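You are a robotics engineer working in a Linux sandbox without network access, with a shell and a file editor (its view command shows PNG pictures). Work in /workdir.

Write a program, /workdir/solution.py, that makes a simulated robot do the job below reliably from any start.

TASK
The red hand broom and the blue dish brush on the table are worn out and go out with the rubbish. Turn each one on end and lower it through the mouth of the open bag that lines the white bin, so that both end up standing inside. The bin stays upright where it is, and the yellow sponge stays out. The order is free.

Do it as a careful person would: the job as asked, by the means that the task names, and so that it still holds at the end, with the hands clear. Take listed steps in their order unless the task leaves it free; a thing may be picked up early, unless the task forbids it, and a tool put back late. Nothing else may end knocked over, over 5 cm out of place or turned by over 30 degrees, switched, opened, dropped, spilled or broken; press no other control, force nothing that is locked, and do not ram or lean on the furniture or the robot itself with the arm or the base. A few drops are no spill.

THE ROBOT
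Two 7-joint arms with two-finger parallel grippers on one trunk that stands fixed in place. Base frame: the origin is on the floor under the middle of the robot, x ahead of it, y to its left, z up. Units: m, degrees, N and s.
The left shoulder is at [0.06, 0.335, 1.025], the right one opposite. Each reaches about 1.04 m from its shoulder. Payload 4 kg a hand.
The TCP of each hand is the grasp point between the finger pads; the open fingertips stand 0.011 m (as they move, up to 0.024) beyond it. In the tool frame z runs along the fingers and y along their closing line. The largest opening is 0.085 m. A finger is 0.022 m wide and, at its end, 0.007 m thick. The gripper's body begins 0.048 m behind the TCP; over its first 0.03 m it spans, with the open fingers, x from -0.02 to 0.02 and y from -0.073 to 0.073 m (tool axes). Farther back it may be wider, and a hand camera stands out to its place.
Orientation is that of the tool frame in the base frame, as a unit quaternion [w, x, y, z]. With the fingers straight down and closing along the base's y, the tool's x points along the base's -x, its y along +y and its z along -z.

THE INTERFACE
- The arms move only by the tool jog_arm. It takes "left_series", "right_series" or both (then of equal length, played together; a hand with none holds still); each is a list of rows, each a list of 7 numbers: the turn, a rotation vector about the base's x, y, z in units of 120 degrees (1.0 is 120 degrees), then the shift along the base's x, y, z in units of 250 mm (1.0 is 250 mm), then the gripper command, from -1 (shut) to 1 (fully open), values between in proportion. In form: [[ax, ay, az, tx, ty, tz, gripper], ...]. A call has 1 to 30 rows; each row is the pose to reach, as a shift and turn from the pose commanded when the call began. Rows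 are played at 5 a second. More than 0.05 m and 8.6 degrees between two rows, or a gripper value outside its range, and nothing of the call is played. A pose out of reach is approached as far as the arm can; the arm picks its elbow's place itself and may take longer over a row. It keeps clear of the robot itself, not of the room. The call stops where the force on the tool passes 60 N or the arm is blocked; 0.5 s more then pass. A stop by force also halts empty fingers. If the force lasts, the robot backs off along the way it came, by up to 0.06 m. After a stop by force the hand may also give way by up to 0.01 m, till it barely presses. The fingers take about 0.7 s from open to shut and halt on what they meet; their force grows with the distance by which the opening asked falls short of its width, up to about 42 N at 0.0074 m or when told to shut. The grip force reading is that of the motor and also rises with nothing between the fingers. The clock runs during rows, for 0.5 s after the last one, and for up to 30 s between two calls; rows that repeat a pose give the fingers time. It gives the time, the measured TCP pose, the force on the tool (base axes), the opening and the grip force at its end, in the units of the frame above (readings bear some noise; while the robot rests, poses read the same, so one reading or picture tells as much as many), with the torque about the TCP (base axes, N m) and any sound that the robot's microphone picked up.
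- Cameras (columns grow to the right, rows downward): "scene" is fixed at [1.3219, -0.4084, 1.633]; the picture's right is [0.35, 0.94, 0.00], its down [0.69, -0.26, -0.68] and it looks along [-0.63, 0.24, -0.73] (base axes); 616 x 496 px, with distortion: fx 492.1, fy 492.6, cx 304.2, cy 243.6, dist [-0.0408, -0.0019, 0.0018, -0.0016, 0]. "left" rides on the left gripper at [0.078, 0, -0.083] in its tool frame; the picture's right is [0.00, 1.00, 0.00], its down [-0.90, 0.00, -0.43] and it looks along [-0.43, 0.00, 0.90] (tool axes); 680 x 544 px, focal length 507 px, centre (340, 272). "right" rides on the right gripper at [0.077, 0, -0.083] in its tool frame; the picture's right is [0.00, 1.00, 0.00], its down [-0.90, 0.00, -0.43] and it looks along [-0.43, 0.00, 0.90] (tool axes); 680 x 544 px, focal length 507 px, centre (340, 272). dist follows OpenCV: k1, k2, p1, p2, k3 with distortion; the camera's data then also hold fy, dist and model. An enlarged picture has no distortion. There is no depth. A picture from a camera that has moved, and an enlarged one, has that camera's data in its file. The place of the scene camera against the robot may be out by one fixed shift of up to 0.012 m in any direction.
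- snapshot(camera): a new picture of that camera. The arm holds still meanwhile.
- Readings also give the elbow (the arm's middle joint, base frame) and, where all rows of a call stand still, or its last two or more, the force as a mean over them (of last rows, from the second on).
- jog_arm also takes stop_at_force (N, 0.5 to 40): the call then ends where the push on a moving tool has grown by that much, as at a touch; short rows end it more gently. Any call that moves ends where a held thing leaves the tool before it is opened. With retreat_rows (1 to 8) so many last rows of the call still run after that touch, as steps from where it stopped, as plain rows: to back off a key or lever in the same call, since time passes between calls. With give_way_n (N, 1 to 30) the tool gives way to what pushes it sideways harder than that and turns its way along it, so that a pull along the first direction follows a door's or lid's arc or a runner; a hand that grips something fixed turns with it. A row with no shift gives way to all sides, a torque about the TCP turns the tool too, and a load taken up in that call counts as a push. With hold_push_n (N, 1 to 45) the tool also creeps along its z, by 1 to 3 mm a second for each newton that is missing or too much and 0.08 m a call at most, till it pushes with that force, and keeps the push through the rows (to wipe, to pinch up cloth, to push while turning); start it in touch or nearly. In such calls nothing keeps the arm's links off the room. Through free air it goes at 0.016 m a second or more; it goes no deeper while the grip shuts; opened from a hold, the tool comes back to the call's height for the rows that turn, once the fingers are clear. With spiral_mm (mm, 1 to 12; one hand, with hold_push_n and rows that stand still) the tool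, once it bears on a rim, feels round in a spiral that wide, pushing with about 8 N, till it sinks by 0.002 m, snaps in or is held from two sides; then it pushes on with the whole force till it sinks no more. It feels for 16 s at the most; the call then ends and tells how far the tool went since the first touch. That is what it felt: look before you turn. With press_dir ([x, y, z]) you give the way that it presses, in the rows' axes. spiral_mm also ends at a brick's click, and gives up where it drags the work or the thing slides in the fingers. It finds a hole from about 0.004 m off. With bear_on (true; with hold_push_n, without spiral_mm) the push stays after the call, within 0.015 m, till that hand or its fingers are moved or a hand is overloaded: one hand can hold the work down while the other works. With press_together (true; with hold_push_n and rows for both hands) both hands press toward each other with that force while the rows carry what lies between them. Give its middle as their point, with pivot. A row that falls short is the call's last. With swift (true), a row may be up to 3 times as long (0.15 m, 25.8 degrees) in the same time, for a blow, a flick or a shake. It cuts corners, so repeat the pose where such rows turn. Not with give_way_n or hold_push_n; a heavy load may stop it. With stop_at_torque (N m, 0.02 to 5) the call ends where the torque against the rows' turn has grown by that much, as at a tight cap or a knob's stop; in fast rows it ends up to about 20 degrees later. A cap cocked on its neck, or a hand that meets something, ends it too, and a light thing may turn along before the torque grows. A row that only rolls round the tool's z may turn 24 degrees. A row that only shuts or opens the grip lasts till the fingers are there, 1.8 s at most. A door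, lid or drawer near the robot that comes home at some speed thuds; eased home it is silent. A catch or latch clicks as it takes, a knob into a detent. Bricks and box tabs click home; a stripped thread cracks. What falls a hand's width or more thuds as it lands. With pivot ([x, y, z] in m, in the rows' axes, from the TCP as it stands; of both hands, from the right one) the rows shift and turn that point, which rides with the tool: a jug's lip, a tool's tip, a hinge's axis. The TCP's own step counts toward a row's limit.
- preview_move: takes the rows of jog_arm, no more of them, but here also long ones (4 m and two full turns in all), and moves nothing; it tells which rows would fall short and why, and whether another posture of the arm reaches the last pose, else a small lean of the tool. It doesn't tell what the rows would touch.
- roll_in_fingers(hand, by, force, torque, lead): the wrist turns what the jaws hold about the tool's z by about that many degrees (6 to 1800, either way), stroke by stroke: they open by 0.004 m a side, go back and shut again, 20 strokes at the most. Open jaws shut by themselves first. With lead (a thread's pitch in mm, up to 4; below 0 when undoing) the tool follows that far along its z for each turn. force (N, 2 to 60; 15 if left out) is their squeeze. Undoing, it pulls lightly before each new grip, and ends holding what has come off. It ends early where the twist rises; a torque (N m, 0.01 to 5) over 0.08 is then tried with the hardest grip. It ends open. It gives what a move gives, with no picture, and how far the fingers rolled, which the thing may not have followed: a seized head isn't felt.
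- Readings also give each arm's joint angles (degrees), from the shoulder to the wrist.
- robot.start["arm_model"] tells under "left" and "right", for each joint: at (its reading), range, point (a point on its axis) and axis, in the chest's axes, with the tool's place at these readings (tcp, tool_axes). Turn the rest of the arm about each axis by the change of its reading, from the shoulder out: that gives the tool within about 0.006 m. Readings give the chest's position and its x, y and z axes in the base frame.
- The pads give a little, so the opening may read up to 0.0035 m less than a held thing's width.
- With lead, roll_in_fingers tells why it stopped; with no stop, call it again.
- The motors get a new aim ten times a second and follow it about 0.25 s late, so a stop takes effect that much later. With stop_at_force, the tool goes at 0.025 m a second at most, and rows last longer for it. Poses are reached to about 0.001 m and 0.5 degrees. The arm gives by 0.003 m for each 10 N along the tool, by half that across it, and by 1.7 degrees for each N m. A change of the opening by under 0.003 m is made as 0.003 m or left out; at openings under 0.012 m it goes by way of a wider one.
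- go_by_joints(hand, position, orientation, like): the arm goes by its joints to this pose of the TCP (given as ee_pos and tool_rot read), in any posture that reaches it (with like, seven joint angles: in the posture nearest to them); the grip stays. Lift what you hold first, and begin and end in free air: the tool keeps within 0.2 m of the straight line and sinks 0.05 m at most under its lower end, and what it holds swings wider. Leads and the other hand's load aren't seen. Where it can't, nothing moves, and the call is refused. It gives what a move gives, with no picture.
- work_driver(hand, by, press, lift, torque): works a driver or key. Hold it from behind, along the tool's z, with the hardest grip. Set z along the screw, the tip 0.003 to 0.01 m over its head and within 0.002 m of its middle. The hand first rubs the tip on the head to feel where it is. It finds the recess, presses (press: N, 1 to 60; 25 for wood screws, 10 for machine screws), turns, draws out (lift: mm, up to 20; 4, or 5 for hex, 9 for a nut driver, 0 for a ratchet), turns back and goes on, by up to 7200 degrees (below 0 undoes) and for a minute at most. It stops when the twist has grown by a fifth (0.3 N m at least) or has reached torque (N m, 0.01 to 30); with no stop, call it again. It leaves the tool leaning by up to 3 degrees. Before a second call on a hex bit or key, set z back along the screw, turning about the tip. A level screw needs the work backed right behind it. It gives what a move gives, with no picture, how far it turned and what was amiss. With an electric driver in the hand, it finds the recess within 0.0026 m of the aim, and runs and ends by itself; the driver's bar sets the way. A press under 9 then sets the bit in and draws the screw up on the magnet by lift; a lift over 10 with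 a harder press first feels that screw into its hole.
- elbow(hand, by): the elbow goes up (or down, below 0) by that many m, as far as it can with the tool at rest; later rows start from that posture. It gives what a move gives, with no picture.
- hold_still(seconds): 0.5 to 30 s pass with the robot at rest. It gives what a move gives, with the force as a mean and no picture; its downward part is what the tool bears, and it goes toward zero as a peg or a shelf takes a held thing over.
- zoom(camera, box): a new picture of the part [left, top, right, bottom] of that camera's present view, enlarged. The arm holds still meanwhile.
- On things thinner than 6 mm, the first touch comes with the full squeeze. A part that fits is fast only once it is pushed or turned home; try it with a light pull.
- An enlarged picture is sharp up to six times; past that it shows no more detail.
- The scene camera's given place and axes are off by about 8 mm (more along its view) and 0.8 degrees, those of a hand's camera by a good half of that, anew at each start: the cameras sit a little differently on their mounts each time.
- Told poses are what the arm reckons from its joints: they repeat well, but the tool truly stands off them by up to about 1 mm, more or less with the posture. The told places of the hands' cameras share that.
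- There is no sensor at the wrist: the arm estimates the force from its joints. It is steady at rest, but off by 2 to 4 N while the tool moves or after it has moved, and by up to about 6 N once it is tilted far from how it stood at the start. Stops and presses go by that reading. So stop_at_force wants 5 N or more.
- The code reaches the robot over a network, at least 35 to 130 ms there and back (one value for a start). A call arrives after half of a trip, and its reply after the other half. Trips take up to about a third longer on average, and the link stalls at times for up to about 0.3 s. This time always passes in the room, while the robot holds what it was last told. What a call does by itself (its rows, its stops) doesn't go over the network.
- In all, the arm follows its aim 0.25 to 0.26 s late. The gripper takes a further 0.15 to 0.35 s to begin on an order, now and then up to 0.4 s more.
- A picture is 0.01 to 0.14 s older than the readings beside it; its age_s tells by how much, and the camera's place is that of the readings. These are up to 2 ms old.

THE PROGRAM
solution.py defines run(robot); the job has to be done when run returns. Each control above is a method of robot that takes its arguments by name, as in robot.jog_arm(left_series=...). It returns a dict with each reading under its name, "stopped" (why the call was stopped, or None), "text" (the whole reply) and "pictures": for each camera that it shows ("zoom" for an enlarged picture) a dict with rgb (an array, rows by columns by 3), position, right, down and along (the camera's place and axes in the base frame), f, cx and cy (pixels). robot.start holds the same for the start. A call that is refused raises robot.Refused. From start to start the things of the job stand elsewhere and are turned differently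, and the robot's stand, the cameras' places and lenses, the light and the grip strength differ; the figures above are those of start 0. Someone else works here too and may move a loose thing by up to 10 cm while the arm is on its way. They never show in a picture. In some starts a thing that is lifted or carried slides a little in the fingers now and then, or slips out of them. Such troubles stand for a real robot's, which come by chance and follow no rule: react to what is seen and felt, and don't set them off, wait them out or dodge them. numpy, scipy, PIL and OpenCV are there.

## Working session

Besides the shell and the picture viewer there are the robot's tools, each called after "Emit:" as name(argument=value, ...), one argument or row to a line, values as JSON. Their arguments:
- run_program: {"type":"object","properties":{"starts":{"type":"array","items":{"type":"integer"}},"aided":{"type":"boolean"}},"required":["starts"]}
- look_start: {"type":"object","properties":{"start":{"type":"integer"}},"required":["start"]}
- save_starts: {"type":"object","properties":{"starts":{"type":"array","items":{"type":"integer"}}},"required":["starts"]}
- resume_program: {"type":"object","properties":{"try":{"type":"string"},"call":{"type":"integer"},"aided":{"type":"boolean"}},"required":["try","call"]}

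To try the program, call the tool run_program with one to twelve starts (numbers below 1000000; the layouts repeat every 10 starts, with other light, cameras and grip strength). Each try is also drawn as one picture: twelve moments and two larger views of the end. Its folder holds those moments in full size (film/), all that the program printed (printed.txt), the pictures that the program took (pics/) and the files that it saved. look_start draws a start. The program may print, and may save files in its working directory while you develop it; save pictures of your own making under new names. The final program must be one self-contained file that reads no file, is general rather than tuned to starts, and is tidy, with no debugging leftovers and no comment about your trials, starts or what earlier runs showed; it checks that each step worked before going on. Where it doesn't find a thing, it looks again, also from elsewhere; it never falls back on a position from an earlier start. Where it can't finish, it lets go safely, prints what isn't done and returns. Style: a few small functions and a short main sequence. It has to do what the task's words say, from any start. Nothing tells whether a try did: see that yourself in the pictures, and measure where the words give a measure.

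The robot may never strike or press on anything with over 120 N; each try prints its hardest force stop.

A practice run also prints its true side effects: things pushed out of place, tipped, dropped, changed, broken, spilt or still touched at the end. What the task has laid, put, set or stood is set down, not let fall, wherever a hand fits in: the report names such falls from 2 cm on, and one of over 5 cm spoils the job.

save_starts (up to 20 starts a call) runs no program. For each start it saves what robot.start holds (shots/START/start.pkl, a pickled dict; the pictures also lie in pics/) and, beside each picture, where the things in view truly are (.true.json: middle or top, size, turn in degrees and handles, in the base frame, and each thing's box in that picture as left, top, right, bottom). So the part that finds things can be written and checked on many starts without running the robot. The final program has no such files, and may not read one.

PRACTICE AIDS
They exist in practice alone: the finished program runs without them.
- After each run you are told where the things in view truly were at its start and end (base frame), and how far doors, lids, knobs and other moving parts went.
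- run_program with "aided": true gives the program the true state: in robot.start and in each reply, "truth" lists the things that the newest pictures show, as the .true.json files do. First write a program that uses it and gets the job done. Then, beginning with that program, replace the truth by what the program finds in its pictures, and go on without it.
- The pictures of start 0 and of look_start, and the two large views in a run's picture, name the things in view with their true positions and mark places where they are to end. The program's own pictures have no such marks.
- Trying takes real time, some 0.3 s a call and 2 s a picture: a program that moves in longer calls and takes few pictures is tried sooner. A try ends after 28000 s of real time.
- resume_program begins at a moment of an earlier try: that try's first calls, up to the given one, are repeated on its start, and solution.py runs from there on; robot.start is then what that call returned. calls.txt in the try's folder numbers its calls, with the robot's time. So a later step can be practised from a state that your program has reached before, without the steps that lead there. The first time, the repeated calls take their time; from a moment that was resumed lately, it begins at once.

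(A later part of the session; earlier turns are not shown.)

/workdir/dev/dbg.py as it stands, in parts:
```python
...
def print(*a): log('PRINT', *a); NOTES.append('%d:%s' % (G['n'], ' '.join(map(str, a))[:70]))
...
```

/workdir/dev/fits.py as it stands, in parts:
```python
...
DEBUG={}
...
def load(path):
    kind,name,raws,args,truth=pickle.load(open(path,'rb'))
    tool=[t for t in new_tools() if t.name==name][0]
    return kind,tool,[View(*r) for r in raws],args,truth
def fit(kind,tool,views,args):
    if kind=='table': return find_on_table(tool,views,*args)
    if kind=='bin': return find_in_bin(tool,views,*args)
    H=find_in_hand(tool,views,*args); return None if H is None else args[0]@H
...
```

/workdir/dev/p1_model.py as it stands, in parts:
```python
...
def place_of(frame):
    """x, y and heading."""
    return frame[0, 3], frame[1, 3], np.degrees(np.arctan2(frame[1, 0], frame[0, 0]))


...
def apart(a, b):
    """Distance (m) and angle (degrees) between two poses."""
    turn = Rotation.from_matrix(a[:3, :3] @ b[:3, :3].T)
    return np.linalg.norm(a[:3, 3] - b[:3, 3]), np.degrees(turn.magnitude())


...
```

```bash
cd /workdir/runs; grep -h DROP 028_*/log.txt; for s in 6 13 4; do echo "=== $s"; cut -c1-230 028_start$s/log.txt | grep -v ' bin [369]\|insertion' | head -32; done
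```

```text
[ 36  66.6] DROP dish brush | 0.881 -0.34 1.243 | -0.32 0.33 0.78 | 0.420 | [[0.713, -0.469, 0.762]]
[ 91 137.3] DROP dish brush | 0.731 -0.272 1.001 | 0.13 -0.83 0.35 | 0.208 | [[0.776, -0.427, 0.762]]
[149 219.9] DROP dish brush | 0.742 -0.457 0.91 | -0.1 0.88 0.18 | 0.127 | [[0.747, -0.349, 0.763]]
[ 72 116.4] DROP dish brush | 0.801 -0.438 1.03 | -0.31 0.76 0.39 | 0.228 | [[0.848, -0.274, 0.766]]
[118 190.3] DROP dish brush | 0.809 0.353 1.213 | -0.58 0.86 0.15 | 0.418 | [[0.878, -0.264, 0.763]]
[174 262.1] DROP dish brush | 0.742 0.392 1.184 | -0.26 1.01 0.01 | 0.409 | [[0.878, -0.264, 0.763]]
[ 65  98.8] DROP dish brush | 0.758 -0.326 1.079 | -0.01 0.68 0.61 | 0.262 | [[0.763, -0.111, 0.762]]
[192 283.4] DROP dish brush | 0.665 0.313 0.922 | 0.21 0.81 0.63 | 0.077 | [[0.82, 0.087, 0.802]]
[ 53 100.9] DROP dish brush | 0.881 -0.279 1.258 | -0.36 0.06 0.83 | 0.433 | [[0.816, -0.442, 0.767]]
[141 242.7] DROP dish brush | 0.786 0.43 0.893 | -0.91 -0.51 0.11 | 0.095 | [[0.845, -0.455, 0.762]]
[172 289.4] DROP dish brush | 0.814 0.414 0.907 | -0.86 -0.55 0.24 | 0.109 | [[0.845, -0.455, 0.762]]
[ 84 127.6] DROP dish brush | 0.917 -0.303 1.1 | -0.47 -0.39 0.67 | 0.279 | [[0.752, -0.351, 0.763]]
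[110 169.8] DROP dish brush | 0.761 -0.303 1.025 | 0.01 -0.34 0.84 | 0.200 | [[1.009, -0.331, 0.783]]
[209 318.6] DROP dish brush | 0.645 0.248 1.235 | 0.28 0.35 0.95 | 0.370 | [[1.011, -0.325, 0.783]]
[ 53  94.9] DROP dish brush | 0.755 -0.001 1.231 | -0.12 -0.1 0.89 | 0.400 | [[0.729, -0.001, 0.817]]
[143 233.1] DROP dish brush | 0.801 0.263 1.235 | -0.06 0.37 0.98 | 0.370 | [[0.729, -0.001, 0.817]]
[267 406.8] DROP dish brush | 0.701 0.263 1.217 | 0.15 0.27 1.0 | 0.349 | [[0.728, -0.004, 0.817]]
=== 6
[ 15  24.6] 1 table dish brush [ 0.732 -0.413  0.77 ] yaw  -38 tilt   0 lean 90 cost 18 cov 1.00 marg 10.6 | err [-3  5  0] true yaw -38 tilt 0
[ 15  24.6] 2 table hand broom [0.666 0.6   0.789] yaw -115 tilt   0 lean 90 cost 7 cov 1.00 marg 14.9 | err [-3  4  0] true yaw -116 tilt 0
[ 21  38.5] 3 table dish brush [ 0.725 -0.411  0.77 ] yaw  -38 tilt   0 lean 90 cost 6 cov 1.00 marg 12.7 | err [-10   7   0] true yaw -38 tilt 0
[ 26  48.6] PRINT the dish brush is not in the hand
[ 31  55.5] 4 table dish brush [ 0.683 -0.466  0.77 ] yaw  -42 tilt   0 lean 90 cost 22 cov 1.00 marg 6.9 | err [-1  2  0] true yaw -42 tilt 4
[ 31  55.5] 5 table hand broom [0.667 0.601 0.789] yaw -115 tilt   0 lean 90 cost 7 cov 1.00 marg 14.8 | err [-2  5  0] true yaw -116 tilt 0
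[ 37  67.7] 6 table dish brush [ 0.675 -0.463  0.77 ] yaw  -42 tilt   0 lean 90 cost 19 cov 1.00 marg 7.0 | err [-9  5  0] true yaw -42 tilt 4
[ 43  74.0] 7 hand alpha -48 tcp [-97.  -0.   5.] -> alpha -49 tcp [-94.   0.   3.] w [(0.0246, 26.5)] [ 0.672 -0.462  0.774] yaw  -42 tilt   1 lean 89 cost 33 cov 0.99 marg 17.5 | err [-12   6   4] true yaw -42 tilt 4
[ 47  76.2] 8 hand alpha -48 tcp [-97.  -0.   5.] -> alpha -46 tcp [-93.   0.   4.] w [(0.0246, 26.8)] [ 0.671 -0.461  0.858] yaw  -42 tilt   2 lean 88 cost 26 cov 1.00 marg 19.7 | err [-12   8   0] true yaw -42 tilt 4
[ 53  94.9] DROP dish brush | 0.755 -0.001 1.231 | -0.12 -0.1 0.89 | 0.400 | [[0.729, -0.001, 0.817]]
[ 53  94.9] PRINT the right arm stopped: practice drop
[ 59 103.8] 9 table dish brush NONE cover 0.20 truth [0.729, -0.001, 0.817]
[ 59 103.8] 10 table hand broom [0.667 0.6   0.789] yaw -115 tilt   0 lean 90 cost 7 cov 1.00 marg 14.8 | err [-2  4  0] true yaw -116 tilt 0
[ 65 114.8] 11 inbin dish brush NONE cover 0.84 truth [0.729, -0.001, 0.817]
[ 73 129.5] 12 table dish brush NONE cover 0.20 truth [0.729, -0.001, 0.817]
[ 73 129.5] 13 table hand broom [0.667 0.6   0.789] yaw -115 tilt   0 lean 90 cost 16 cov 1.00 marg 29.3 | err [-2  4  0] true yaw -116 tilt 0
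[ 81 147.0] 14 inbin dish brush [0.728 0.001 0.847] yaw   68 tilt  95 lean 43 cost 9 cov 0.91 marg 0.7 | err [-1  2 30] true yaw 70 tilt 104 !!ERR
[ 86 152.0] 15 table hand broom [0.666 0.6   0.789] yaw -115 tilt   0 lean 90 cost 7 cov 1.00 marg 14.6 | err [-3  4  0] true yaw -116 tilt 0
[ 86 152.0] relaying 393 ('left', array([0.685, 0.64 , 0.815]), array([0.668, 0.548, 0.815]))
[ 93 166.7] 16 table hand broom [0.669 0.596 0.789] yaw -116 tilt   0 lean 90 cost 5 cov 1.00 marg 15.1 | err [0 0 0] true yaw -116 tilt 0
[ 99 172.8] 17 hand alpha -105 tcp [-44.  -0.  26.] -> alpha -105 tcp [-47.  -0.  21.] w [(0.0218, 26.8)] [0.667 0.593 0.794] yaw -115 tilt   0 lean 90 cost 5 cov 1.00 marg 108.6 | err [-2 -3  5] true yaw -115 tilt 0
[103 174.9] 18 hand alpha -105 tcp [-44.  -0.  26.] -> alpha -104 tcp [-46.  -0.  22.] w [(0.0218, 26.7)] [0.668 0.595 0.882] yaw -116 tilt   1 lean 89 cost 5 cov 1.00 marg 108.8 | err [-2 -2  2] true yaw -116 tilt 0
[108 184.5] 19 hand alpha -105 tcp [-44.  -0.  26.] -> alpha -103 tcp [-44.  -0.  24.] w [(0.0218, 26.9)] [0.699 0.494 0.913] yaw  -60 tilt   1 lean 89 cost 4 cov 0.88 marg 4.8 | err [0 0 1] true yaw -60 tilt 0
[115 192.1] 20 table hand broom [0.673 0.54  0.789] yaw  -60 tilt   0 lean 90 cost 5 cov 1.00 marg 7.4 | err [-17  28   0] true yaw -60 tilt 0 !!ERR
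[121 199.9] 21 table hand broom [0.688 0.514 0.789] yaw  -60 tilt   0 lean 90 cost 4 cov 1.00 marg 7.4 | err [-2  2  0] true yaw -60 tilt 0
[127 207.9] 22 table hand broom [0.689 0.513 0.789] yaw  -60 tilt   0 lean 90 cost 4 cov 1.00 marg 6.4 | err [-1  1  0] true yaw -60 tilt 0
[133 214.6] 23 hand alpha -54 tcp [-106.   -0.   20.] -> alpha -55 tcp [-99.   0.  16.] w [(0.0215, 26.6)] [0.686 0.519 0.794] yaw  -60 tilt   1 lean 89 cost 5 cov 1.00 marg 9.1 | err [-4  7  5] true yaw -60 tilt 0
[137 216.6] 24 hand alpha -54 tcp [-106.   -0.   20.] -> alpha -54 tcp [-97.   0.  15.] w [(0.0215, 27.1)] [0.684 0.521 0.883] yaw  -60 tilt   0 lean 90 cost 6 cov 1.00 marg 7.8 | err [-6  9  3] true yaw -60 tilt 0
[143 233.1] DROP dish brush | 0.801 0.263 1.235 | -0.06 0.37 0.98 | 0.370 | [[0.729, -0.001, 0.817]]
[143 233.1] PRINT the left arm stopped: practice drop
[150 240.8] 25 table hand broom [0.87  0.432 0.768] yaw -110 tilt  90 lean 90 cost 8 cov 1.00 marg 4.9 | err [0 6 0] true yaw -111 tilt 90
[150 240.8] relaying 135 ('left', array([0.863, 0.481, 0.782]), array([0.637, 0.393, 0.782]))
=== 13
[ 14  23.5] 1 table dish brush [ 0.728 -0.362  0.77 ] yaw   -5 tilt   0 lean 90 cost 3 cov 1.00 marg 7.1 | err [-3  2  0] true yaw -5 tilt 0
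[ 14  23.5] 2 table hand broom [0.747 0.441 0.789] yaw  -31 tilt   0 lean 90 cost 6 cov 1.00 marg 12.6 | err [ 6 -2  0] true yaw -30 tilt 0
[ 21  38.3] 3 table dish brush [ 0.726 -0.362  0.77 ] yaw   -5 tilt   0 lean 90 cost 2 cov 1.00 marg 8.3 | err [-5  2  0] true yaw -5 tilt 0
[ 26  48.0] PRINT the dish brush is not in the hand
[ 32  56.3] 4 table dish brush [ 0.729 -0.432  0.77 ] yaw  -11 tilt   0 lean 90 cost 3 cov 1.00 marg 8.1 | err [-3  2  0] true yaw -11 tilt 4
[ 32  56.3] 5 table hand broom [0.748 0.441 0.789] yaw  -31 tilt   0 lean 90 cost 6 cov 1.00 marg 12.5 | err [ 7 -2  0] true yaw -30 tilt 0
[ 38  68.4] 6 table dish brush [ 0.726 -0.432  0.77 ] yaw  -11 tilt   0 lean 90 cost 2 cov 1.00 marg 8.8 | err [-6  2  0] true yaw -11 tilt 4
[ 44  74.4] 7 hand alpha -48 tcp [-97.   0.   5.] -> alpha -47 tcp [-91.  -0.   3.] w [(0.0245, 35.3)] [ 0.721 -0.431  0.771] yaw  -11 tilt   1 lean 89 cost 5 cov 0.99 marg 18.8 | err [-11   3   1] true yaw -12 tilt 4
[ 45  76.0] stopped: jog_arm stopped in row 4 (right hand): the held thing left the tool; the commanded pose is now the [([0.6309, -0.413, 0.8448], [-0.7, -0.9, -2.4])]
[ 45  76.0] PRINT the dish brush is not in the hand
[ 51  84.2] 8 table dish brush [ 0.725 -0.43   0.77 ] yaw  -12 tilt   0 lean 90 cost 3 cov 1.00 marg 8.2 | err [-4  3  0] true yaw -12 tilt 4
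[ 51  84.2] 9 table hand broom [0.747 0.44  0.789] yaw  -31 tilt   0 lean 90 cost 5 cov 1.00 marg 12.4 | err [ 6 -3  0] true yaw -30 tilt 0
[ 58  98.0] 10 table dish brush [ 0.723 -0.431  0.77 ] yaw  -11 tilt   0 lean 90 cost 3 cov 1.00 marg 8.7 | err [-6  2  0] true yaw -12 tilt 4
[ 64 103.9] 11 hand alpha -48 tcp [-97.   0.   5.] -> alpha -47 tcp [-92.  -0.   2.] w [(0.0245, 35.7)] [ 0.717 -0.43   0.771] yaw  -11 tilt   1 lean 89 cost 6 cov 1.00 marg 19.5 | err [-12   3   1] true yaw -12 tilt 4
[ 68 105.7] 12 hand alpha -48 tcp [-97.   0.   5.] -> alpha -47 tcp [-94.  -0.   4.] w [(0.0245, 35.8)] [ 0.722 -0.431  0.861] yaw  -12 tilt   1 lean 89 cost 9 cov 1.00 marg 19.4 | err [-8  2  1] true yaw -13 tilt 4
[ 69 112.7] stopped: jog_arm stopped in row 16 (right hand): the held thing left the tool; the commanded pose is now th [([0.729, -0.2949, 1.0378], [-0.3, 2.1, -0.6])]
[ 72 116.4] DROP dish brush | 0.801 -0.438 1.03 | -0.31 0.76 0.39 | 0.228 | [[0.848, -0.274, 0.766]]
[ 72 116.4] PRINT the right arm stopped: practice drop
[ 78 123.6] 13 table dish brush [ 0.846 -0.262  0.771] yaw  -79 tilt  85 lean 87 cost 9 cov 0.99 marg 3.3 | err [-2 12  5] true yaw -79 tilt 100
[ 78 123.6] 14 table hand broom [0.747 0.44  0.789] yaw  -31 tilt   0 lean 90 cost 6 cov 1.00 marg 12.9 | err [ 6 -3  0] true yaw -30 tilt 0
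[ 78 123.6] relaying 247 ('right', array([ 0.856, -0.276,  0.787]), array([ 0.735, -0.296,  0.787]))
[ 84 136.7] 15 table dish brush [ 0.846 -0.269  0.771] yaw  -79 tilt  85 lean 87 cost 7 cov 0.95 marg 4.9 | err [-2  5  5] true yaw -79 tilt 100
[ 87 143.2] PRINT !! MOVED sponge [0.975, -0.35, 0.766] [0.98, -0.349, 0.766] 91.0 0
[ 89 146.9] PRINT the dish brush is not in the hand
[ 94 153.5] 16 table dish brush [ 0.875 -0.256  0.764] yaw  -71 tilt 172 lean 82 cost 9 cov 0.92 marg 1.5 | err [-3  8  1] true yaw -67 tilt 138
[ 94 153.5] 17 table hand broom [0.746 0.44  0.789] yaw  -31 tilt   0 lean 90 cost 5 cov 1.00 marg 12.7 | err [ 5 -3  0] true yaw -30 tilt 0
[ 94 153.5] relaying 257 None
[ 94 153.5] relaying 62 None
[ 94 153.5] relaying 0 None
[ 94 153.5] relaying 140 None
[ 94 153.5] PRINT no hand can take the dish brush where it lies
[ 97 153.5] 18 table dish brush [ 0.872 -0.254  0.764] yaw  -72 tilt 172 lean 82 cost 9 cov 0.89 marg 1.7 | err [-6 10  1] true yaw -67 tilt 138
=== 4
[ 15  27.2] 1 table dish brush [ 0.704 -0.303  0.77 ] yaw  -14 tilt   0 lean 90 cost 4 cov 1.00 marg 4.8 | err [2 5 0] true yaw -14 tilt 0
[ 15  27.2] 2 table hand broom [0.686 0.461 0.789] yaw  116 tilt   0 lean 90 cost 16 cov 1.00 marg 12.3 | err [0 6 0] true yaw 116 tilt 0
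[ 21  42.1] 3 table dish brush [ 0.699 -0.306  0.77 ] yaw  -14 tilt   0 lean 90 cost 4 cov 1.00 marg 6.1 | err [-3  2  0] true yaw -14 tilt 0
[ 26  52.4] PRINT the dish brush is not in the hand
[ 31  60.2] 4 table dish brush [ 0.691 -0.222  0.77 ] yaw  -12 tilt   0 lean 90 cost 4 cov 1.00 marg 7.1 | err [3 5 0] true yaw -12 tilt 4
[ 31  60.2] 5 table hand broom [0.686 0.461 0.789] yaw  116 tilt   0 lean 90 cost 3 cov 1.00 marg 11.6 | err [0 6 0] true yaw 116 tilt 0
[ 37  73.8] 6 table dish brush [ 0.683 -0.225  0.77 ] yaw  -12 tilt   0 lean 90 cost 4 cov 1.00 marg 7.4 | err [-5  2  0] true yaw -12 tilt 4
[ 43  80.5] 7 hand alpha -48 tcp [-97.  -0.   5.] -> alpha -49 tcp [-95.  -0.   4.] w [(0.0243, 21.0)] [ 0.68  -0.225  0.774] yaw  -13 tilt   2 lean 89 cost 11 cov 1.00 marg 8.9 | err [-8  0  4] true yaw -13 tilt 4
[ 47  82.7] 8 hand alpha -48 tcp [-97.  -0.   5.] -> alpha -51 tcp [-88.   0.   1.] w [(0.0243, 20.1)] [ 0.674 -0.227  0.868] yaw  -13 tilt   3 lean 87 cost 13 cov 1.00 marg 9.1 | err [-15  -1  10] true yaw -13 tilt 4
[ 53 100.9] DROP dish brush | 0.881 -0.279 1.258 | -0.36 0.06 0.83 | 0.433 | [[0.816, -0.442, 0.767]]
[ 53 100.9] PRINT the right arm stopped: practice drop
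[ 60 109.2] 9 table dish brush [ 0.816 -0.435  0.771] yaw   74 tilt  85 lean 87 cost 3 cov 0.94 marg 3.3 | err [0 7 4] true yaw 75 tilt 99
[ 60 109.2] 10 table hand broom [0.687 0.462 0.789] yaw  116 tilt   0 lean 90 cost 16 cov 1.00 marg 11.9 | err [1 7 0] true yaw 116 tilt 0
[ 60 109.2] relaying 61 ('right', array([ 0.827, -0.423,  0.787]), array([ 0.766, -0.453,  0.787]))
[ 67 124.5] 11 table dish brush [ 0.817 -0.431  0.771] yaw   74 tilt  85 lean 87 cost 3 cov 0.86 marg 3.2 | err [ 1 11  4] true yaw 75 tilt 99
[ 72 135.4] PRINT the dish brush is not in the hand
[ 78 144.2] 12 table dish brush [ 0.844 -0.449  0.771] yaw   60 tilt  85 lean 87 cost 5 cov 0.91 marg 0.0 | err [-1  6  9] true yaw 60 tilt 142
[ 78 144.2] 13 table hand broom [0.686 0.461 0.789] yaw  116 tilt   0 lean 90 cost 16 cov 1.00 marg 12.1 | err [0 6 0] true yaw 116 tilt 0
[ 78 144.2] relaying 63 ('right', array([ 0.844, -0.433,  0.783]), array([ 0.761, -0.438,  0.783]))
[ 85 158.9] 14 table dish brush [ 0.878 -0.38   0.763] yaw   65 tilt 172 lean 82 cost 6 cov 0.59 marg 1.6 | err [33 75  1] true yaw 60 tilt 142 !!ERR
[ 85 158.9] relaying 80 None
[ 85 158.9] relaying 25 None
[ 85 158.9] relaying 0 None
[ 85 158.9] relaying 80 None
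[ 85 158.9] PRINT no hand can take the dish brush where it lies
[ 91 170.8] 15 table dish brush [ 0.843 -0.45   0.771] yaw   60 tilt  85 lean 87 cost 5 cov 0.92 marg 0.4 | err [-2  5  9] true yaw 60 tilt 142
[ 91 170.8] 16 table hand broom [0.686 0.461 0.789] yaw  116 tilt   0 lean 90 cost 16 cov 1.00 marg 12.3 | err [0 6 0] true yaw 116 tilt 0
[ 91 170.8] relaying 404 ('left', array([0.706, 0.421, 0.815]), array([0.647, 0.458, 0.815]))
[ 97 183.3] 17 table hand broom [0.687 0.457 0.789] yaw  116 tilt   0 lean 90 cost 15 cov 1.00 marg 12.1 | err [1 2 0] true yaw 116 tilt 0
[103 190.1] 18 hand alpha -90 tcp [-45.  -0.  26.] -> alpha -94 tcp [-48.   0.  26.] w [(0.022, 20.8)] [0.684 0.461 0.792] yaw  117 tilt   3 lean 87 cost 18 cov 0.72 marg 9.4 | err [-3  6  3] true yaw 116 tilt 0
[107 192.2] 19 hand alpha -90 tcp [-45.  -0.  26.] -> alpha -92 tcp [-47.   0.  26.] w [(0.022, 21.0)] [0.686 0.459 0.88 ] yaw  116 tilt   2 lean 88 cost 17 cov 0.69 marg 9.9 | err [-2  4  1] true yaw 116 tilt 0
[113 204.2] 20 hand alpha -90 tcp [-45.  -0.  26.] -> alpha -91 tcp [-49.  -0.  25.] w [(0.022, 20.5)] [0.693 0.471 0.915] yaw   16 tilt   0 lean 90 cost 14 cov 0.98 marg 17.3 | err [5 2 2] true yaw 15 tilt 0
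```

```bash
cd /workdir/runs; for s in 2 1; do echo "=== $s"; cut -c1-270 028_start$s/log.txt | grep -v ' bin [369]' | grep -B3 -A3 'release at' ; done; grep -A8 'DROP' 028_start2/log.txt | cut -c1-200 | tail -9; cd ../dev; python3 fits.py 028_start6/fit_03 028_start13/fit_03
```

```text
=== 2
[120 173.8] 21 hand alpha -56 tcp [-95.   0. -25.] -> alpha -55 tcp [-88.   0. -22.] w [(0.0207, 32.8)] [0.79  0.063 1.281] yaw   12 tilt  84 lean  6 cost 15 cov 0.95 marg 98.2 | err [-2 -4  8] true yaw 60 tilt 89
[120 173.8] insertion right drop 0.001 cost 0.048 gaps 0.013 0.008 cont 0.945 q [ 31  68  13  20  -9  50 -13] corner [0.924 0.139] foot [0.846 0.114] z 0.971
[125 196.1] stopped: jog_arm stopped in row 3 (right hand): the force on the tool changed by as much as was asked; the  [([0.8708, 0.0945, 0.9703], [-0.5, 0.6, 1.0])]
[127 196.1] release at [0.871 0.095 0.97 ] F [-0.5, 0.6, 1.0] {'dish': ([0.872, 0.106, 0.871], 151.0, 106, [[0.881, 0.1, 0.935]])}
[130 198.0] released {'dish': ([0.82, 0.087, 0.802], 146.0, 97, [[0.868, 0.046, 0.818]])}
[138 210.9] 22 inbin dish brush [0.803 0.088 0.832] yaw  147 tilt  56 lean 60 cost 10 cov 0.76 marg 0.1 | err [-17   1  30] true yaw 146 tilt 97 !!ERR
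[143 218.5] 23 table hand broom [0.668 0.433 0.789] yaw -107 tilt   0 lean 90 cost 3 cov 1.00 marg 9.7 | err [-2  2  0] true yaw -107 tilt 0
=== 1
[224 312.4] insertion right drop 0.001 cost 0.046 gaps 0.012 0.008 cont 0.945 q [ 20  66  21  20 -45  65  55] corner [0.898 0.107] foot [0.865 0.006] z 0.977
[229 334.5] PRINT !! MOVED rubbish bin [0.825, 0.0, 0.93] [0.833, -0.001, 0.93] 89.0 0
[229 334.5] stopped: jog_arm stopped in row 4 (right hand): the force on the tool changed by as much as was asked; the  [([0.8491, 0.0213, 0.9752], [-0.5, -1.6, -0.3])]
[231 334.5] release at [0.849 0.021 0.975] F [-0.5, -1.6, -0.3] {'dish': ([0.861, 0.021, 0.872], -60.0, 104, [[0.857, 0.029, 0.937]])}
[234 336.9] released {'dish': ([0.824, 0.002, 0.797], -59.0, 162, [[0.794, 0.057, 0.817]])}
[243 351.4] 40 inbin dish brush [ 0.825 -0.     0.821] yaw  -56 tilt 151 lean 63 cost 5 cov 0.76 marg 3.3 | err [ 1 -2 24] true yaw -59 tilt 162 !!ERR
[248 357.8] 41 table hand broom [0.72  0.402 0.789] yaw   18 tilt   0 lean 90 cost 6 cov 1.00 marg 8.9 | err [5 3 0] true yaw 18 tilt 0
--
[275 408.1] 45 hand alpha -54 tcp [-106.   -0.   20.] -> alpha -54 tcp [-104.    0.   21.] w [(0.0218, 26.5)] [0.802 0.006 1.293] yaw  -33 tilt 101 lean 11 cost 8 cov 1.00 marg 8.2 | err [0 0 3] true yaw -31 tilt 101
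[275 408.1] insertion left drop 0.004 cost 0.065 gaps 0.011 0.011 cont 0.017 q [  24   71   72   20 -105   75   41] corner [ 0.902 -0.115] foot [ 0.796 -0.055] z 1.005
[280 430.7] stopped: jog_arm stopped in row 3 (left hand): the force on the tool changed by as much as was asked; the c [([0.8462, -0.0466, 1.001], [-0.2, -1.7, -1.8])]
[282 430.7] release at [ 0.846 -0.047  1.001] F [-0.2, -1.7, -1.8] {'hand': ([0.833, -0.064, 0.895], -177.0, 82, [[0.838, -0.044, 0.98]]), 'dish': ([0.824, 0.002, 0.797], -59.0, 162, [[0.794, 0.057, 0.817]])}
[285 433.3] released {'hand': ([0.842, -0.064, 0.893], -179.0, 79, [[0.852, -0.045, 0.978]]), 'dish': ([0.824, 0.002, 0.797], -59.0, 162, [[0.794, 0.057, 0.817]])}
[295 451.4] 46 inbin dish brush [0.801 0.045 0.868] yaw  -32 tilt 103 lean 23 cost 6 cov 1.00 marg 0.6 | err [-23  42  72] true yaw -59 tilt 162 !!ERR
[295 451.4] 47 inbin hand broom [0.834 0.002 0.865] yaw -126 tilt 136 lean 46 cost 8 cov 0.84 marg 0.8 | err [-22  -3  17] true yaw -130 tilt 71 !!ERR
[192 283.4] DROP dish brush | 0.665 0.313 0.922 | 0.21 0.81 0.63 | 0.077 | [[0.82, 0.087, 0.802]]
[192 283.4] PRINT the left arm stopped: practice drop
[198 289.2] bin 3 [ 0.808  0.081 -5.126] clarity 20 err [-5. -5.] -0.1
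[198 289.2] 32 table hand broom NONE cover 1.00
[204 298.4] 33 inbin dish brush [0.809 0.093 0.863] yaw  141 tilt  62 lean 35 cost 11 cov 0.92 marg 1.5 | err [-11   6  61] true yaw 146 tilt 97 !!ERR
[204 298.4] 34 inbin hand broom NONE cover 0.92
[212 310.9] bin 6 [ 0.806  0.082 -5.172] clarity 27 err [-7. -4.] -0.2
[212 310.9] 35 table hand broom NONE cover 0.92
[220 327.7] 36 inbin dish brush [0.81  0.092 0.864] yaw  139 tilt  62 lean 34 cost 12 cov 0.94 marg 0.1 | err [-10   5  62] true yaw 146 tilt 97 !!ERR
/workdir/runs/028_start6/fit_03_table.pkl [ 0.725 -0.411  0.77 ] [0.735, -0.418, 0.77] [ 0.027  0.119  0.044  0.048  0.032  0.067 -0.012  0.101 -0.066  0.599  0.24  -0.322] [0, 0, 0]
/workdir/runs/028_start13/fit_03_table.pkl [ 0.726 -0.362  0.77 ] [0.731, -0.364, 0.77] [-0.074  0.023 -0.004  0.002 -0.007  0.039  0.004  0.009  0.016  0.106  0.08  -0.023] [0, 0, 0]
```

View /tmp/m.png

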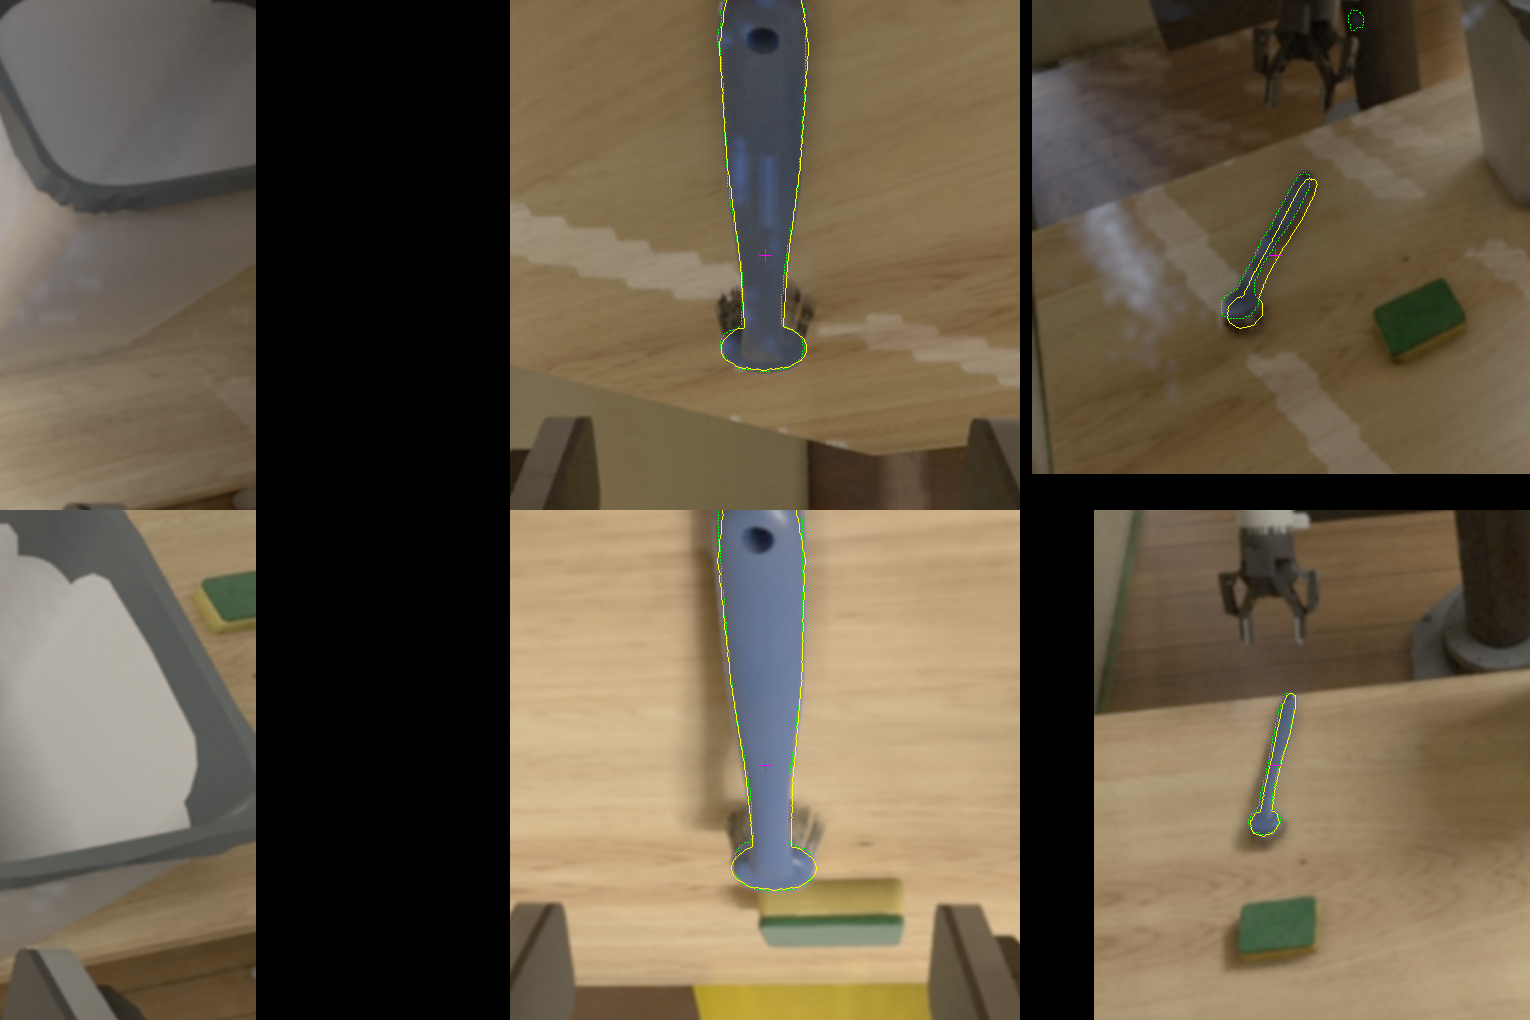

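```bash
cd /workdir/dev; cat > t_all.py <<'EOF'
from fits import *
import fits
pat=sys.argv[1]; kind0=sys.argv[2]; only=sys.argv[3] if len(sys.argv)>3 else ''
E=[]
for p in sorted(glob.glob('/workdir/runs/%s/fit_*_%s.pkl'%(pat,kind0))):
    kind,tool,views,args,t=load(p)
    if not t or len(views)>3: continue
    if only=='rolled' and not(t['tilt']>20 and .755<t['centre'][2]<.8): continue
    if only in('dish','hand') and not tool.name.startswith(only): continue
    t0=time.time(); P=fit(kind,tool,views,args); name=p[14:-4]
    if P is None: print(name,tool.name[:4],'NONE cov %.2f'%DEBUG.get('cover',-1),t['centre'],t['tilt']); continue
    e=1000*(P[:3,3]-t['centre']); b=DEBUG['best']; other=[c for c,F in zip(DEBUG['score'],DEBUG['frames']) if apart(F,P)[1]>30] or [99]
    E.append(e); h=np.linalg.inv(P)@np.r_[t['handles'][0],1]
    print(name,tool.name[:4],'n',len(DEBUG['score']),'err',e.round(),'yaw %4.0f/%4.0f tilt %3.0f/%3.0f z %.3f cost %2.0f cov %.2f marg %4.1f t %.1f'%(place_of(P)[2],t['yaw'],np.degrees(np.arccos(P[2,2])),t['tilt'],t['centre'][2],DEBUG['cost'][b],DEBUG['cover'],min(other)-DEBUG['score'][b],time.time()-t0),'handle',(1000*h[:3]).round(),'dz %.0f'%(1000*(t['handles'][0][2]-t['centre'][2])))
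print(np.sqrt((np.array(E)**2).mean(0)))
EOF
python3 t_all.py '02[38]_*' table rolled
```

```text
023_start5/fit_20_table hand n 32 err [11. -4.  1.] yaw  -14/ -13 tilt 177/177 z 0.780 cost  8 cov 0.80 marg  4.8 t 0.5 handle [-97.   2.  25.] dz -19
023_start5/fit_21_table hand n 16 err [1. 1. 1.] yaw  -13/ -13 tilt 177/177 z 0.780 cost  5 cov 0.76 marg  4.9 t 0.2 handle [-86.   1.  24.] dz -19
023_start8/fit_13_table dish n 32 err [-16.   6.   2.] yaw    6/   9 tilt 172/164 z 0.762 cost 30 cov 0.97 marg  4.9 t 0.7 handle [-51.   9.  -1.] dz -5
023_start8/fit_15_table dish n 32 err [-8.  3.  2.] yaw    7/   9 tilt 172/164 z 0.762 cost 30 cov 0.97 marg  5.8 t 0.7 handle [-58.   4.  -2.] dz -5
023_start9/fit_30_table hand n 16 err [13.  5.  0.] yaw   34/  34 tilt  90/ 90 z 0.768 cost  4 cov 1.00 marg  5.3 t 0.1 handle [-97.  -0.  27.] dz 0
023_start9/fit_31_table hand n 16 err [-1. -4.  0.] yaw   34/  34 tilt  90/ 90 z 0.768 cost  5 cov 0.90 marg  2.2 t 0.2 handle [-82.  -0.  25.] dz 0
023_start9/fit_35_table hand n 16 err [8. 8. 0.] yaw  125/ 126 tilt  90/ 90 z 0.768 cost  5 cov 1.00 marg  6.1 t 0.1 handle [-86.   0.  36.] dz 0
023_start9/fit_37_table hand n 16 err [10.  8.  0.] yaw  125/ 126 tilt  90/ 90 z 0.768 cost  6 cov 1.00 marg  5.6 t 0.1 handle [-85.   0.  38.] dz 0
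023_start9/fit_39_table hand n 16 err [8. 7. 0.] yaw  125/ 126 tilt  90/ 90 z 0.768 cost  5 cov 1.00 marg  6.2 t 0.1 handle [-86.   0.  36.] dz 0
028_start1/fit_06_table dish n 16 err [-1. -1.  2.] yaw   71/  65 tilt 172/142 z 0.762 cost  7 cov 0.88 marg  2.5 t 0.1 handle [-64.  -3.  -6.] dz -1
028_start1/fit_08_table dish n 24 err [ 2. 16.  1.] yaw   71/  65 tilt 172/142 z 0.762 cost  7 cov 0.84 marg  0.8 t 0.2 handle [-81.  -1.  -9.] dz -1
028_start1/fit_12_table dish n 24 err [-10.  -6.   1.] yaw   45/  38 tilt 172/142 z 0.762 cost  5 cov 0.82 marg  2.6 t 0.2 handle [-54.  -1.  -5.] dz -1
028_start1/fit_13_table dish n 16 err [-15.  -9.   1.] yaw   44/  38 tilt 172/142 z 0.762 cost  6 cov 0.86 marg  2.0 t 0.1 handle [-48.   0.  -4.] dz -1
028_start1/fit_16_table dish n 16 err [1. 1. 2.] yaw  103/  97 tilt 172/142 z 0.762 cost  7 cov 0.81 marg  2.7 t 0.1 handle [-65.  -5.  -7.] dz -1
028_start1/fit_18_table dish n 16 err [  1. -21.   2.] yaw  103/  97 tilt 172/142 z 0.762 cost  4 cov 0.77 marg  2.0 t 0.1 handle [-44.  -0.  -4.] dz -1
028_start1/fit_22_table dish n 16 err [1. 7. 2.] yaw  -72/ -78 tilt 172/142 z 0.762 cost  5 cov 0.83 marg  0.8 t 0.1 handle [-58.  -1.  -6.] dz -1
028_start1/fit_23_table dish n 16 err [0. 4. 2.] yaw  -73/ -78 tilt 172/142 z 0.762 cost  6 cov 0.85 marg  3.0 t 0.1 handle [-61.  -1.  -6.] dz -1
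028_start1/fit_26_table dish n 24 err [4. 4. 8.] yaw  -93/ -95 tilt  85/138 z 0.763 cost  9 cov 0.98 marg  0.2 t 0.3 handle [-60.  -6.  -4.] dz -2
028_start1/fit_28_table dish n 32 err [-4. -4.  1.] yaw -101/ -95 tilt 172/138 z 0.763 cost  5 cov 0.84 marg  2.8 t 0.5 handle [-69.  -2.  -7.] dz -2
028_start1/fit_29_table dish n 32 err [-4. -3.  1.] yaw -101/ -95 tilt 172/138 z 0.763 cost  6 cov 0.84 marg  1.6 t 0.5 handle [-69.  -2.  -7.] dz -2
028_start1/fit_33_table dish n 16 err [-4.  1.  1.] yaw  -59/ -53 tilt 172/138 z 0.763 cost  5 cov 0.86 marg  1.6 t 0.2 handle [-62.  -0.  -6.] dz -2
028_start1/fit_34_table dish n 16 err [-2.  4.  7.] yaw  -56/ -53 tilt   0/138 z 0.763 cost  6 cov 0.92 marg  0.2 t 0.2 handle [-61.  -0.  -9.] dz -2
028_start1/fit_35_table dish n 16 err [-4.  1.  0.] yaw  -58/ -53 tilt 172/138 z 0.763 cost  5 cov 0.88 marg  1.5 t 0.2 handle [-61.  -1.  -6.] dz -2
028_start1/fit_36_table dish n 16 err [-4.  1.  0.] yaw  -58/ -53 tilt 172/138 z 0.763 cost  5 cov 0.90 marg  0.7 t 0.2 handle [-61.  -1.  -6.] dz -2
028_start13/fit_13_table dish n 24 err [-2. 12.  5.] yaw  -79/ -79 tilt  85/100 z 0.766 cost  9 cov 0.99 marg  3.3 t 0.4 handle [-54.   3.  -7.] dz -2
028_start13/fit_15_table dish n 24 err [-2.  5.  5.] yaw  -79/ -79 tilt  85/100 z 0.766 cost  7 cov 0.95 marg  4.9 t 0.4 handle [-60.   3.  -5.] dz -2
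028_start13/fit_16_table dish n 24 err [-3.  8.  1.] yaw  -71/ -67 tilt 172/138 z 0.763 cost  9 cov 0.92 marg  1.5 t 0.5 handle [-55.  -1.  -5.] dz -2
028_start13/fit_18_table dish n 24 err [-6. 10.  1.] yaw  -72/ -67 tilt 172/138 z 0.763 cost  9 cov 0.89 marg  1.7 t 0.5 handle [-53.  -1.  -5.] dz -2
028_start13/fit_23_table dish n 24 err [-5.  9.  1.] yaw  -71/ -67 tilt 172/138 z 0.763 cost  9 cov 0.90 marg  2.9 t 0.4 handle [-54.  -1.  -5.] dz -2
028_start13/fit_24_table hand n 16 err [10.  2.  1.] yaw  -90/ -90 tilt 177/177 z 0.780 cost 12 cov 0.73 marg  3.8 t 0.2 handle [-83.  10.  24.] dz -19
028_start13/fit_25_table hand n 24 err [4. 4. 1.] yaw  -89/ -90 tilt 177/177 z 0.780 cost 10 cov 0.80 marg  5.4 t 0.2 handle [-81.   3.  24.] dz -19
028_start13/fit_29_table hand n 32 err [-3.  2.  1.] yaw  -63/ -60 tilt 177/177 z 0.780 cost  7 cov 0.49 marg  4.2 t 0.3 handle [-82.   2.  24.] dz -19
028_start13/fit_30_table hand n 24 err [2. 1. 1.] yaw  -59/ -60 tilt 177/177 z 0.780 cost  5 cov 0.65 marg  4.4 t 0.3 handle [-86.   1.  24.] dz -19
028_start13/fit_33_table dish n 24 err [-1.  1.  1.] yaw  -71/ -67 tilt 172/138 z 0.763 cost  9 cov 0.89 marg  1.6 t 0.4 handle [-64.  -0.  -6.] dz -2
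028_start13/fit_34_table hand n 24 err [-1.  5.  1.] yaw  -61/ -57 tilt 177/177 z 0.780 cost  9 cov 0.70 marg  3.0 t 0.3 handle [-80.   8.  24.] dz -19
028_start13/fit_35_table hand n 24 err [2. 1. 1.] yaw  -56/ -57 tilt 177/177 z 0.780 cost  6 cov 0.62 marg  4.3 t 0.3 handle [-85.   1.  24.] dz -19
028_start13/fit_38_table dish n 24 err [-3. 10.  1.] yaw  -71/ -67 tilt 172/138 z 0.763 cost  9 cov 0.91 marg  2.1 t 0.4 handle [-54.   1.  -5.] dz -2
028_start13/fit_39_table hand n 24 err [-2.  4.  1.] yaw  -60/ -55 tilt 177/177 z 0.780 cost  9 cov 0.66 marg  3.1 t 0.3 handle [-81.   7.  24.] dz -19
028_start13/fit_40_table hand n 24 err [3. 1. 1.] yaw  -54/ -55 tilt 177/177 z 0.780 cost  6 cov 0.61 marg  4.6 t 0.2 handle [-86.   1.  24.] dz -19
028_start13/fit_45_table dish n 24 err [-3.  9.  1.] yaw  -71/ -67 tilt 172/138 z 0.763 cost  9 cov 0.91 marg  2.3 t 0.5 handle [-55.  -1.  -5.] dz -2
028_start2/fit_11_table dish n 24 err [-0. -2.  2.] yaw -112/-117 tilt 172/142 z 0.762 cost  9 cov 0.89 marg  4.1 t 0.4 handle [-66.  -2.  -7.] dz -1
028_start2/fit_13_table dish n 24 err [ -3. -12.   2.] yaw -112/-117 tilt 172/142 z 0.762 cost  8 cov 0.78 marg  4.8 t 0.4 handle [-76.  -1.  -8.] dz -1
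028_start2/fit_17_table dish n 32 err [3. 3. 2.] yaw  -60/ -66 tilt 172/142 z 0.762 cost 12 cov 0.88 marg  1.7 t 0.6 handle [-64.   1.  -6.] dz -1
028_start2/fit_18_table dish n 24 err [0. 6. 2.] yaw  -61/ -66 tilt 172/142 z 0.762 cost  8 cov 0.90 marg  1.4 t 0.4 handle [-60.   1.  -6.] dz -1
028_start4/fit_09_table dish n 16 err [0. 7. 4.] yaw   74/  75 tilt  85/ 99 z 0.767 cost  3 cov 0.94 marg  3.3 t 0.2 handle [-72.  -2.  -5.] dz -3
028_start4/fit_11_table dish n 24 err [ 1. 11.  4.] yaw   74/  75 tilt  85/ 99 z 0.767 cost  3 cov 0.86 marg  3.2 t 0.3 handle [-77.  -2.  -4.] dz -3
028_start4/fit_12_table dish n 16 err [-1.  6.  9.] yaw   60/  60 tilt  85/142 z 0.762 cost  5 cov 0.91 marg  0.0 t 0.2 handle [-70.   5.  -8.] dz -1
028_start4/fit_14_table dish n 16 err [33. 75.  1.] yaw   65/  60 tilt 172/142 z 0.762 cost  6 cov 0.59 marg  1.6 t 0.2 handle [-145.   -1.  -18.] dz -1
028_start4/fit_15_table dish n 16 err [-2.  5.  9.] yaw   60/  60 tilt  85/142 z 0.762 cost  5 cov 0.92 marg  0.4 t 0.2 handle [-69.   5.  -8.] dz -1
028_start4/fit_25_table dish n 16 err [-10.   7.   9.] yaw -123/  60 tilt  85/142 z 0.762 cost  6 cov 0.97 marg  0.7 t 0.2 handle [64. 15. 18.] dz -1
028_start4/fit_26_table hand n 24 err [92. 17. 13.] yaw   19/  13 tilt 177/ 90 z 0.768 cost 18 cov 0.60 marg  1.1 t 0.2 handle [-179.    1.   22.] dz 0
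028_start4/fit_27_table hand n 24 err [22. 10. -0.] yaw   14/  13 tilt  90/ 90 z 0.768 cost 17 cov 0.82 marg  1.6 t 0.2 handle [-109.    0.   27.] dz 0
028_start4/fit_28_table hand n 16 err [ 4.  3. -0.] yaw   14/  13 tilt  90/ 90 z 0.768 cost  3 cov 1.00 marg  4.1 t 0.2 handle [-90.   0.  25.] dz 0
028_start4/fit_31_table dish n 16 err [-12.   6.   9.] yaw -123/  60 tilt  85/142 z 0.762 cost  6 cov 0.97 marg  0.0 t 0.2 handle [63. 15. 19.] dz -1
028_start4/fit_32_table hand n 24 err [53. 36.  1.] yaw   29/  27 tilt 177/177 z 0.780 cost 21 cov 0.61 marg  0.9 t 0.3 handle [-148.    2.   27.] dz -19
028_start4/fit_33_table hand n 24 err [7. 2. 1.] yaw   25/  27 tilt 177/177 z 0.780 cost 20 cov 0.60 marg  1.4 t 0.3 handle [-91.   1.  24.] dz -19
028_start4/fit_34_table hand n 24 err [3. 4. 1.] yaw   29/  27 tilt 177/177 z 0.780 cost 20 cov 0.80 marg  2.5 t 0.3 handle [-89.  -0.  24.] dz -19
028_start4/fit_40_table dish n 16 err [-1.  6.  9.] yaw   60/  60 tilt  85/142 z 0.762 cost  5 cov 0.92 marg  0.1 t 0.2 handle [-70.   5.  -8.] dz -1
028_start4/fit_41_table dish n 16 err [33. 76.  1.] yaw   65/  60 tilt 172/142 z 0.762 cost  6 cov 0.59 marg  1.8 t 0.2 handle [-146.   -1.  -18.] dz -1
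028_start5/fit_14_table dish n 16 err [-0.  4.  0.] yaw   54/  60 tilt 172/138 z 0.763 cost  8 cov 0.86 marg  5.0 t 0.2 handle [-68.   5.  -7.] dz -2
028_start5/fit_16_table dish n 16 err [-0. -2.  0.] yaw   54/  60 tilt 172/138 z 0.763 cost  7 cov 0.88 marg  4.7 t 0.2 handle [-63.   1.  -6.] dz -2
028_start5/fit_19_table dish n 16 err [ -3.  12. -12.] yaw  166/ 167 tilt  85/ 98 z 0.783 cost 18 cov 1.00 marg  1.1 t 0.2 handle [-70.  -3.   3.] dz -13
028_start5/fit_21_table dish n 16 err [ -2.   6. -12.] yaw  168/ 167 tilt  85/ 98 z 0.783 cost 19 cov 1.00 marg  0.1 t 0.2 handle [-68.  -3.  -0.] dz -13
028_start5/fit_23_table dish n 16 err [ -0.  12. -12.] yaw  158/ 159 tilt  85/ 98 z 0.783 cost 18 cov 1.00 marg  3.0 t 0.2 handle [-68.  -3.   3.] dz -13
028_start5/fit_25_table dish n 16 err [  0.  12. -12.] yaw  156/ 159 tilt  85/ 98 z 0.783 cost 16 cov 1.00 marg  4.1 t 0.2 handle [-68.  -3.   2.] dz -13
028_start5/fit_31_table hand n 24 err [  8. -10.   1.] yaw  -70/ -74 tilt 177/177 z 0.780 cost  7 cov 0.50 marg  4.8 t 0.2 handle [-97.  -1.  25.] dz -19
028_start5/fit_32_table hand n 16 err [-18.  76.   1.] yaw  103/ -74 tilt 177/177 z 0.780 cost  6 cov 0.55 marg  0.1 t 0.2 handle [10. -4. 19.] dz -19
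028_start5/fit_33_table hand n 24 err [14. -5.  1.] yaw  -68/ -74 tilt 177/177 z 0.780 cost  8 cov 0.48 marg  0.1 t 0.2 handle [-94.   2.  25.] dz -19
028_start5/fit_34_table hand n 16 err [-8. 36.  1.] yaw  -73/ -74 tilt 177/177 z 0.780 cost  5 cov 0.55 marg  2.1 t 0.2 handle [-49.   1.  22.] dz -19
028_start5/fit_35_table hand n 16 err [-9. 40.  1.] yaw  -71/ -74 tilt 177/177 z 0.780 cost  6 cov 0.53 marg  1.9 t 0.2 handle [-45.   0.  22.] dz -19
028_start5/fit_38_table dish n 16 err [  3.  14. -12.] yaw  157/ 159 tilt  85/ 98 z 0.783 cost 18 cov 1.00 marg  4.1 t 0.2 handle [-66.  -3.   5.] dz -13
028_start5/fit_39_table hand n 16 err [ 8. 35.  1.] yaw  -98/ -97 tilt 177/177 z 0.780 cost 10 cov 0.55 marg  0.6 t 0.2 handle [-49.   4.  22.] dz -19
028_start5/fit_40_table hand n 24 err [-1.  3.  1.] yaw  -98/ -97 tilt 177/177 z 0.780 cost  6 cov 0.57 marg  5.1 t 0.2 handle [-82.  -0.  24.] dz -19
028_start5/fit_41_table hand n 24 err [-3.  2.  1.] yaw  -99/ -97 tilt 177/177 z 0.780 cost  5 cov 0.49 marg  6.3 t 0.2 handle [-83.  -1.  24.] dz -19
028_start5/fit_45_table hand n 32 err [-0. -6.  1.] yaw  -61/ -60 tilt 177/177 z 0.780 cost  5 cov 0.55 marg  5.7 t 0.3 handle [-90.   0.  24.] dz -19
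028_start5/fit_46_table hand n 24 err [0. 2. 1.] yaw  -59/ -60 tilt 177/177 z 0.780 cost  4 cov 0.62 marg  5.1 t 0.2 handle [-83.   1.  24.] dz -19
028_start5/fit_51_table dish n 16 err [  1.  11. -12.] yaw  157/ 159 tilt  85/ 98 z 0.783 cost 16 cov 1.00 marg  4.2 t 0.2 handle [-67.  -3.   3.] dz -13
028_start6/fit_25_table hand n 16 err [0. 6. 0.] yaw -110/-111 tilt  90/ 90 z 0.768 cost  8 cov 1.00 marg  4.9 t 0.2 handle [-79.  -0.  21.] dz 0
028_start6/fit_26_table hand n 16 err [2. 1. 0.] yaw -110/-111 tilt  90/ 90 z 0.768 cost  7 cov 0.84 marg  6.5 t 0.2 handle [-83.  -0.  25.] dz 0
028_start6/fit_30_table hand n 16 err [-24.  99.  13.] yaw   96/ -94 tilt 177/ 90 z 0.768 cost  6 cov 0.53 marg  2.5 t 0.2 handle [-13.   4.  13.] dz 0
028_start6/fit_31_table hand n 16 err [-26.  98.  13.] yaw   95/ -94 tilt 177/ 90 z 0.768 cost  6 cov 0.52 marg  2.1 t 0.2 handle [-12.   5.  13.] dz 0
028_start6/fit_35_table hand n 24 err [  3. -11.   9.] yaw -123/-124 tilt   0/177 z 0.780 cost 11 cov 0.58 marg  0.0 t 0.3 handle [-93.  -7. -28.] dz -19
028_start6/fit_36_table hand n 24 err [4. 2. 1.] yaw -122/-124 tilt 177/177 z 0.780 cost 10 cov 0.66 marg  1.8 t 0.2 handle [-81.  -1.  24.] dz -19
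028_start6/fit_37_table hand n 16 err [15. 29.  1.] yaw -126/-124 tilt 177/177 z 0.780 cost  9 cov 0.67 marg  0.6 t 0.2 handle [-52.  -2.  23.] dz -19
028_start6/fit_41_table hand n 32 err [-3. -1.  1.] yaw  -63/ -61 tilt 177/177 z 0.780 cost  6 cov 0.59 marg  4.2 t 0.3 handle [-85.  -0.  24.] dz -19
028_start6/fit_42_table hand n 16 err [-0.  6.  1.] yaw  -59/ -61 tilt 177/177 z 0.780 cost  5 cov 0.60 marg  2.1 t 0.2 handle [-80.  -0.  24.] dz -19
[14.516 23.289  4.922]
```

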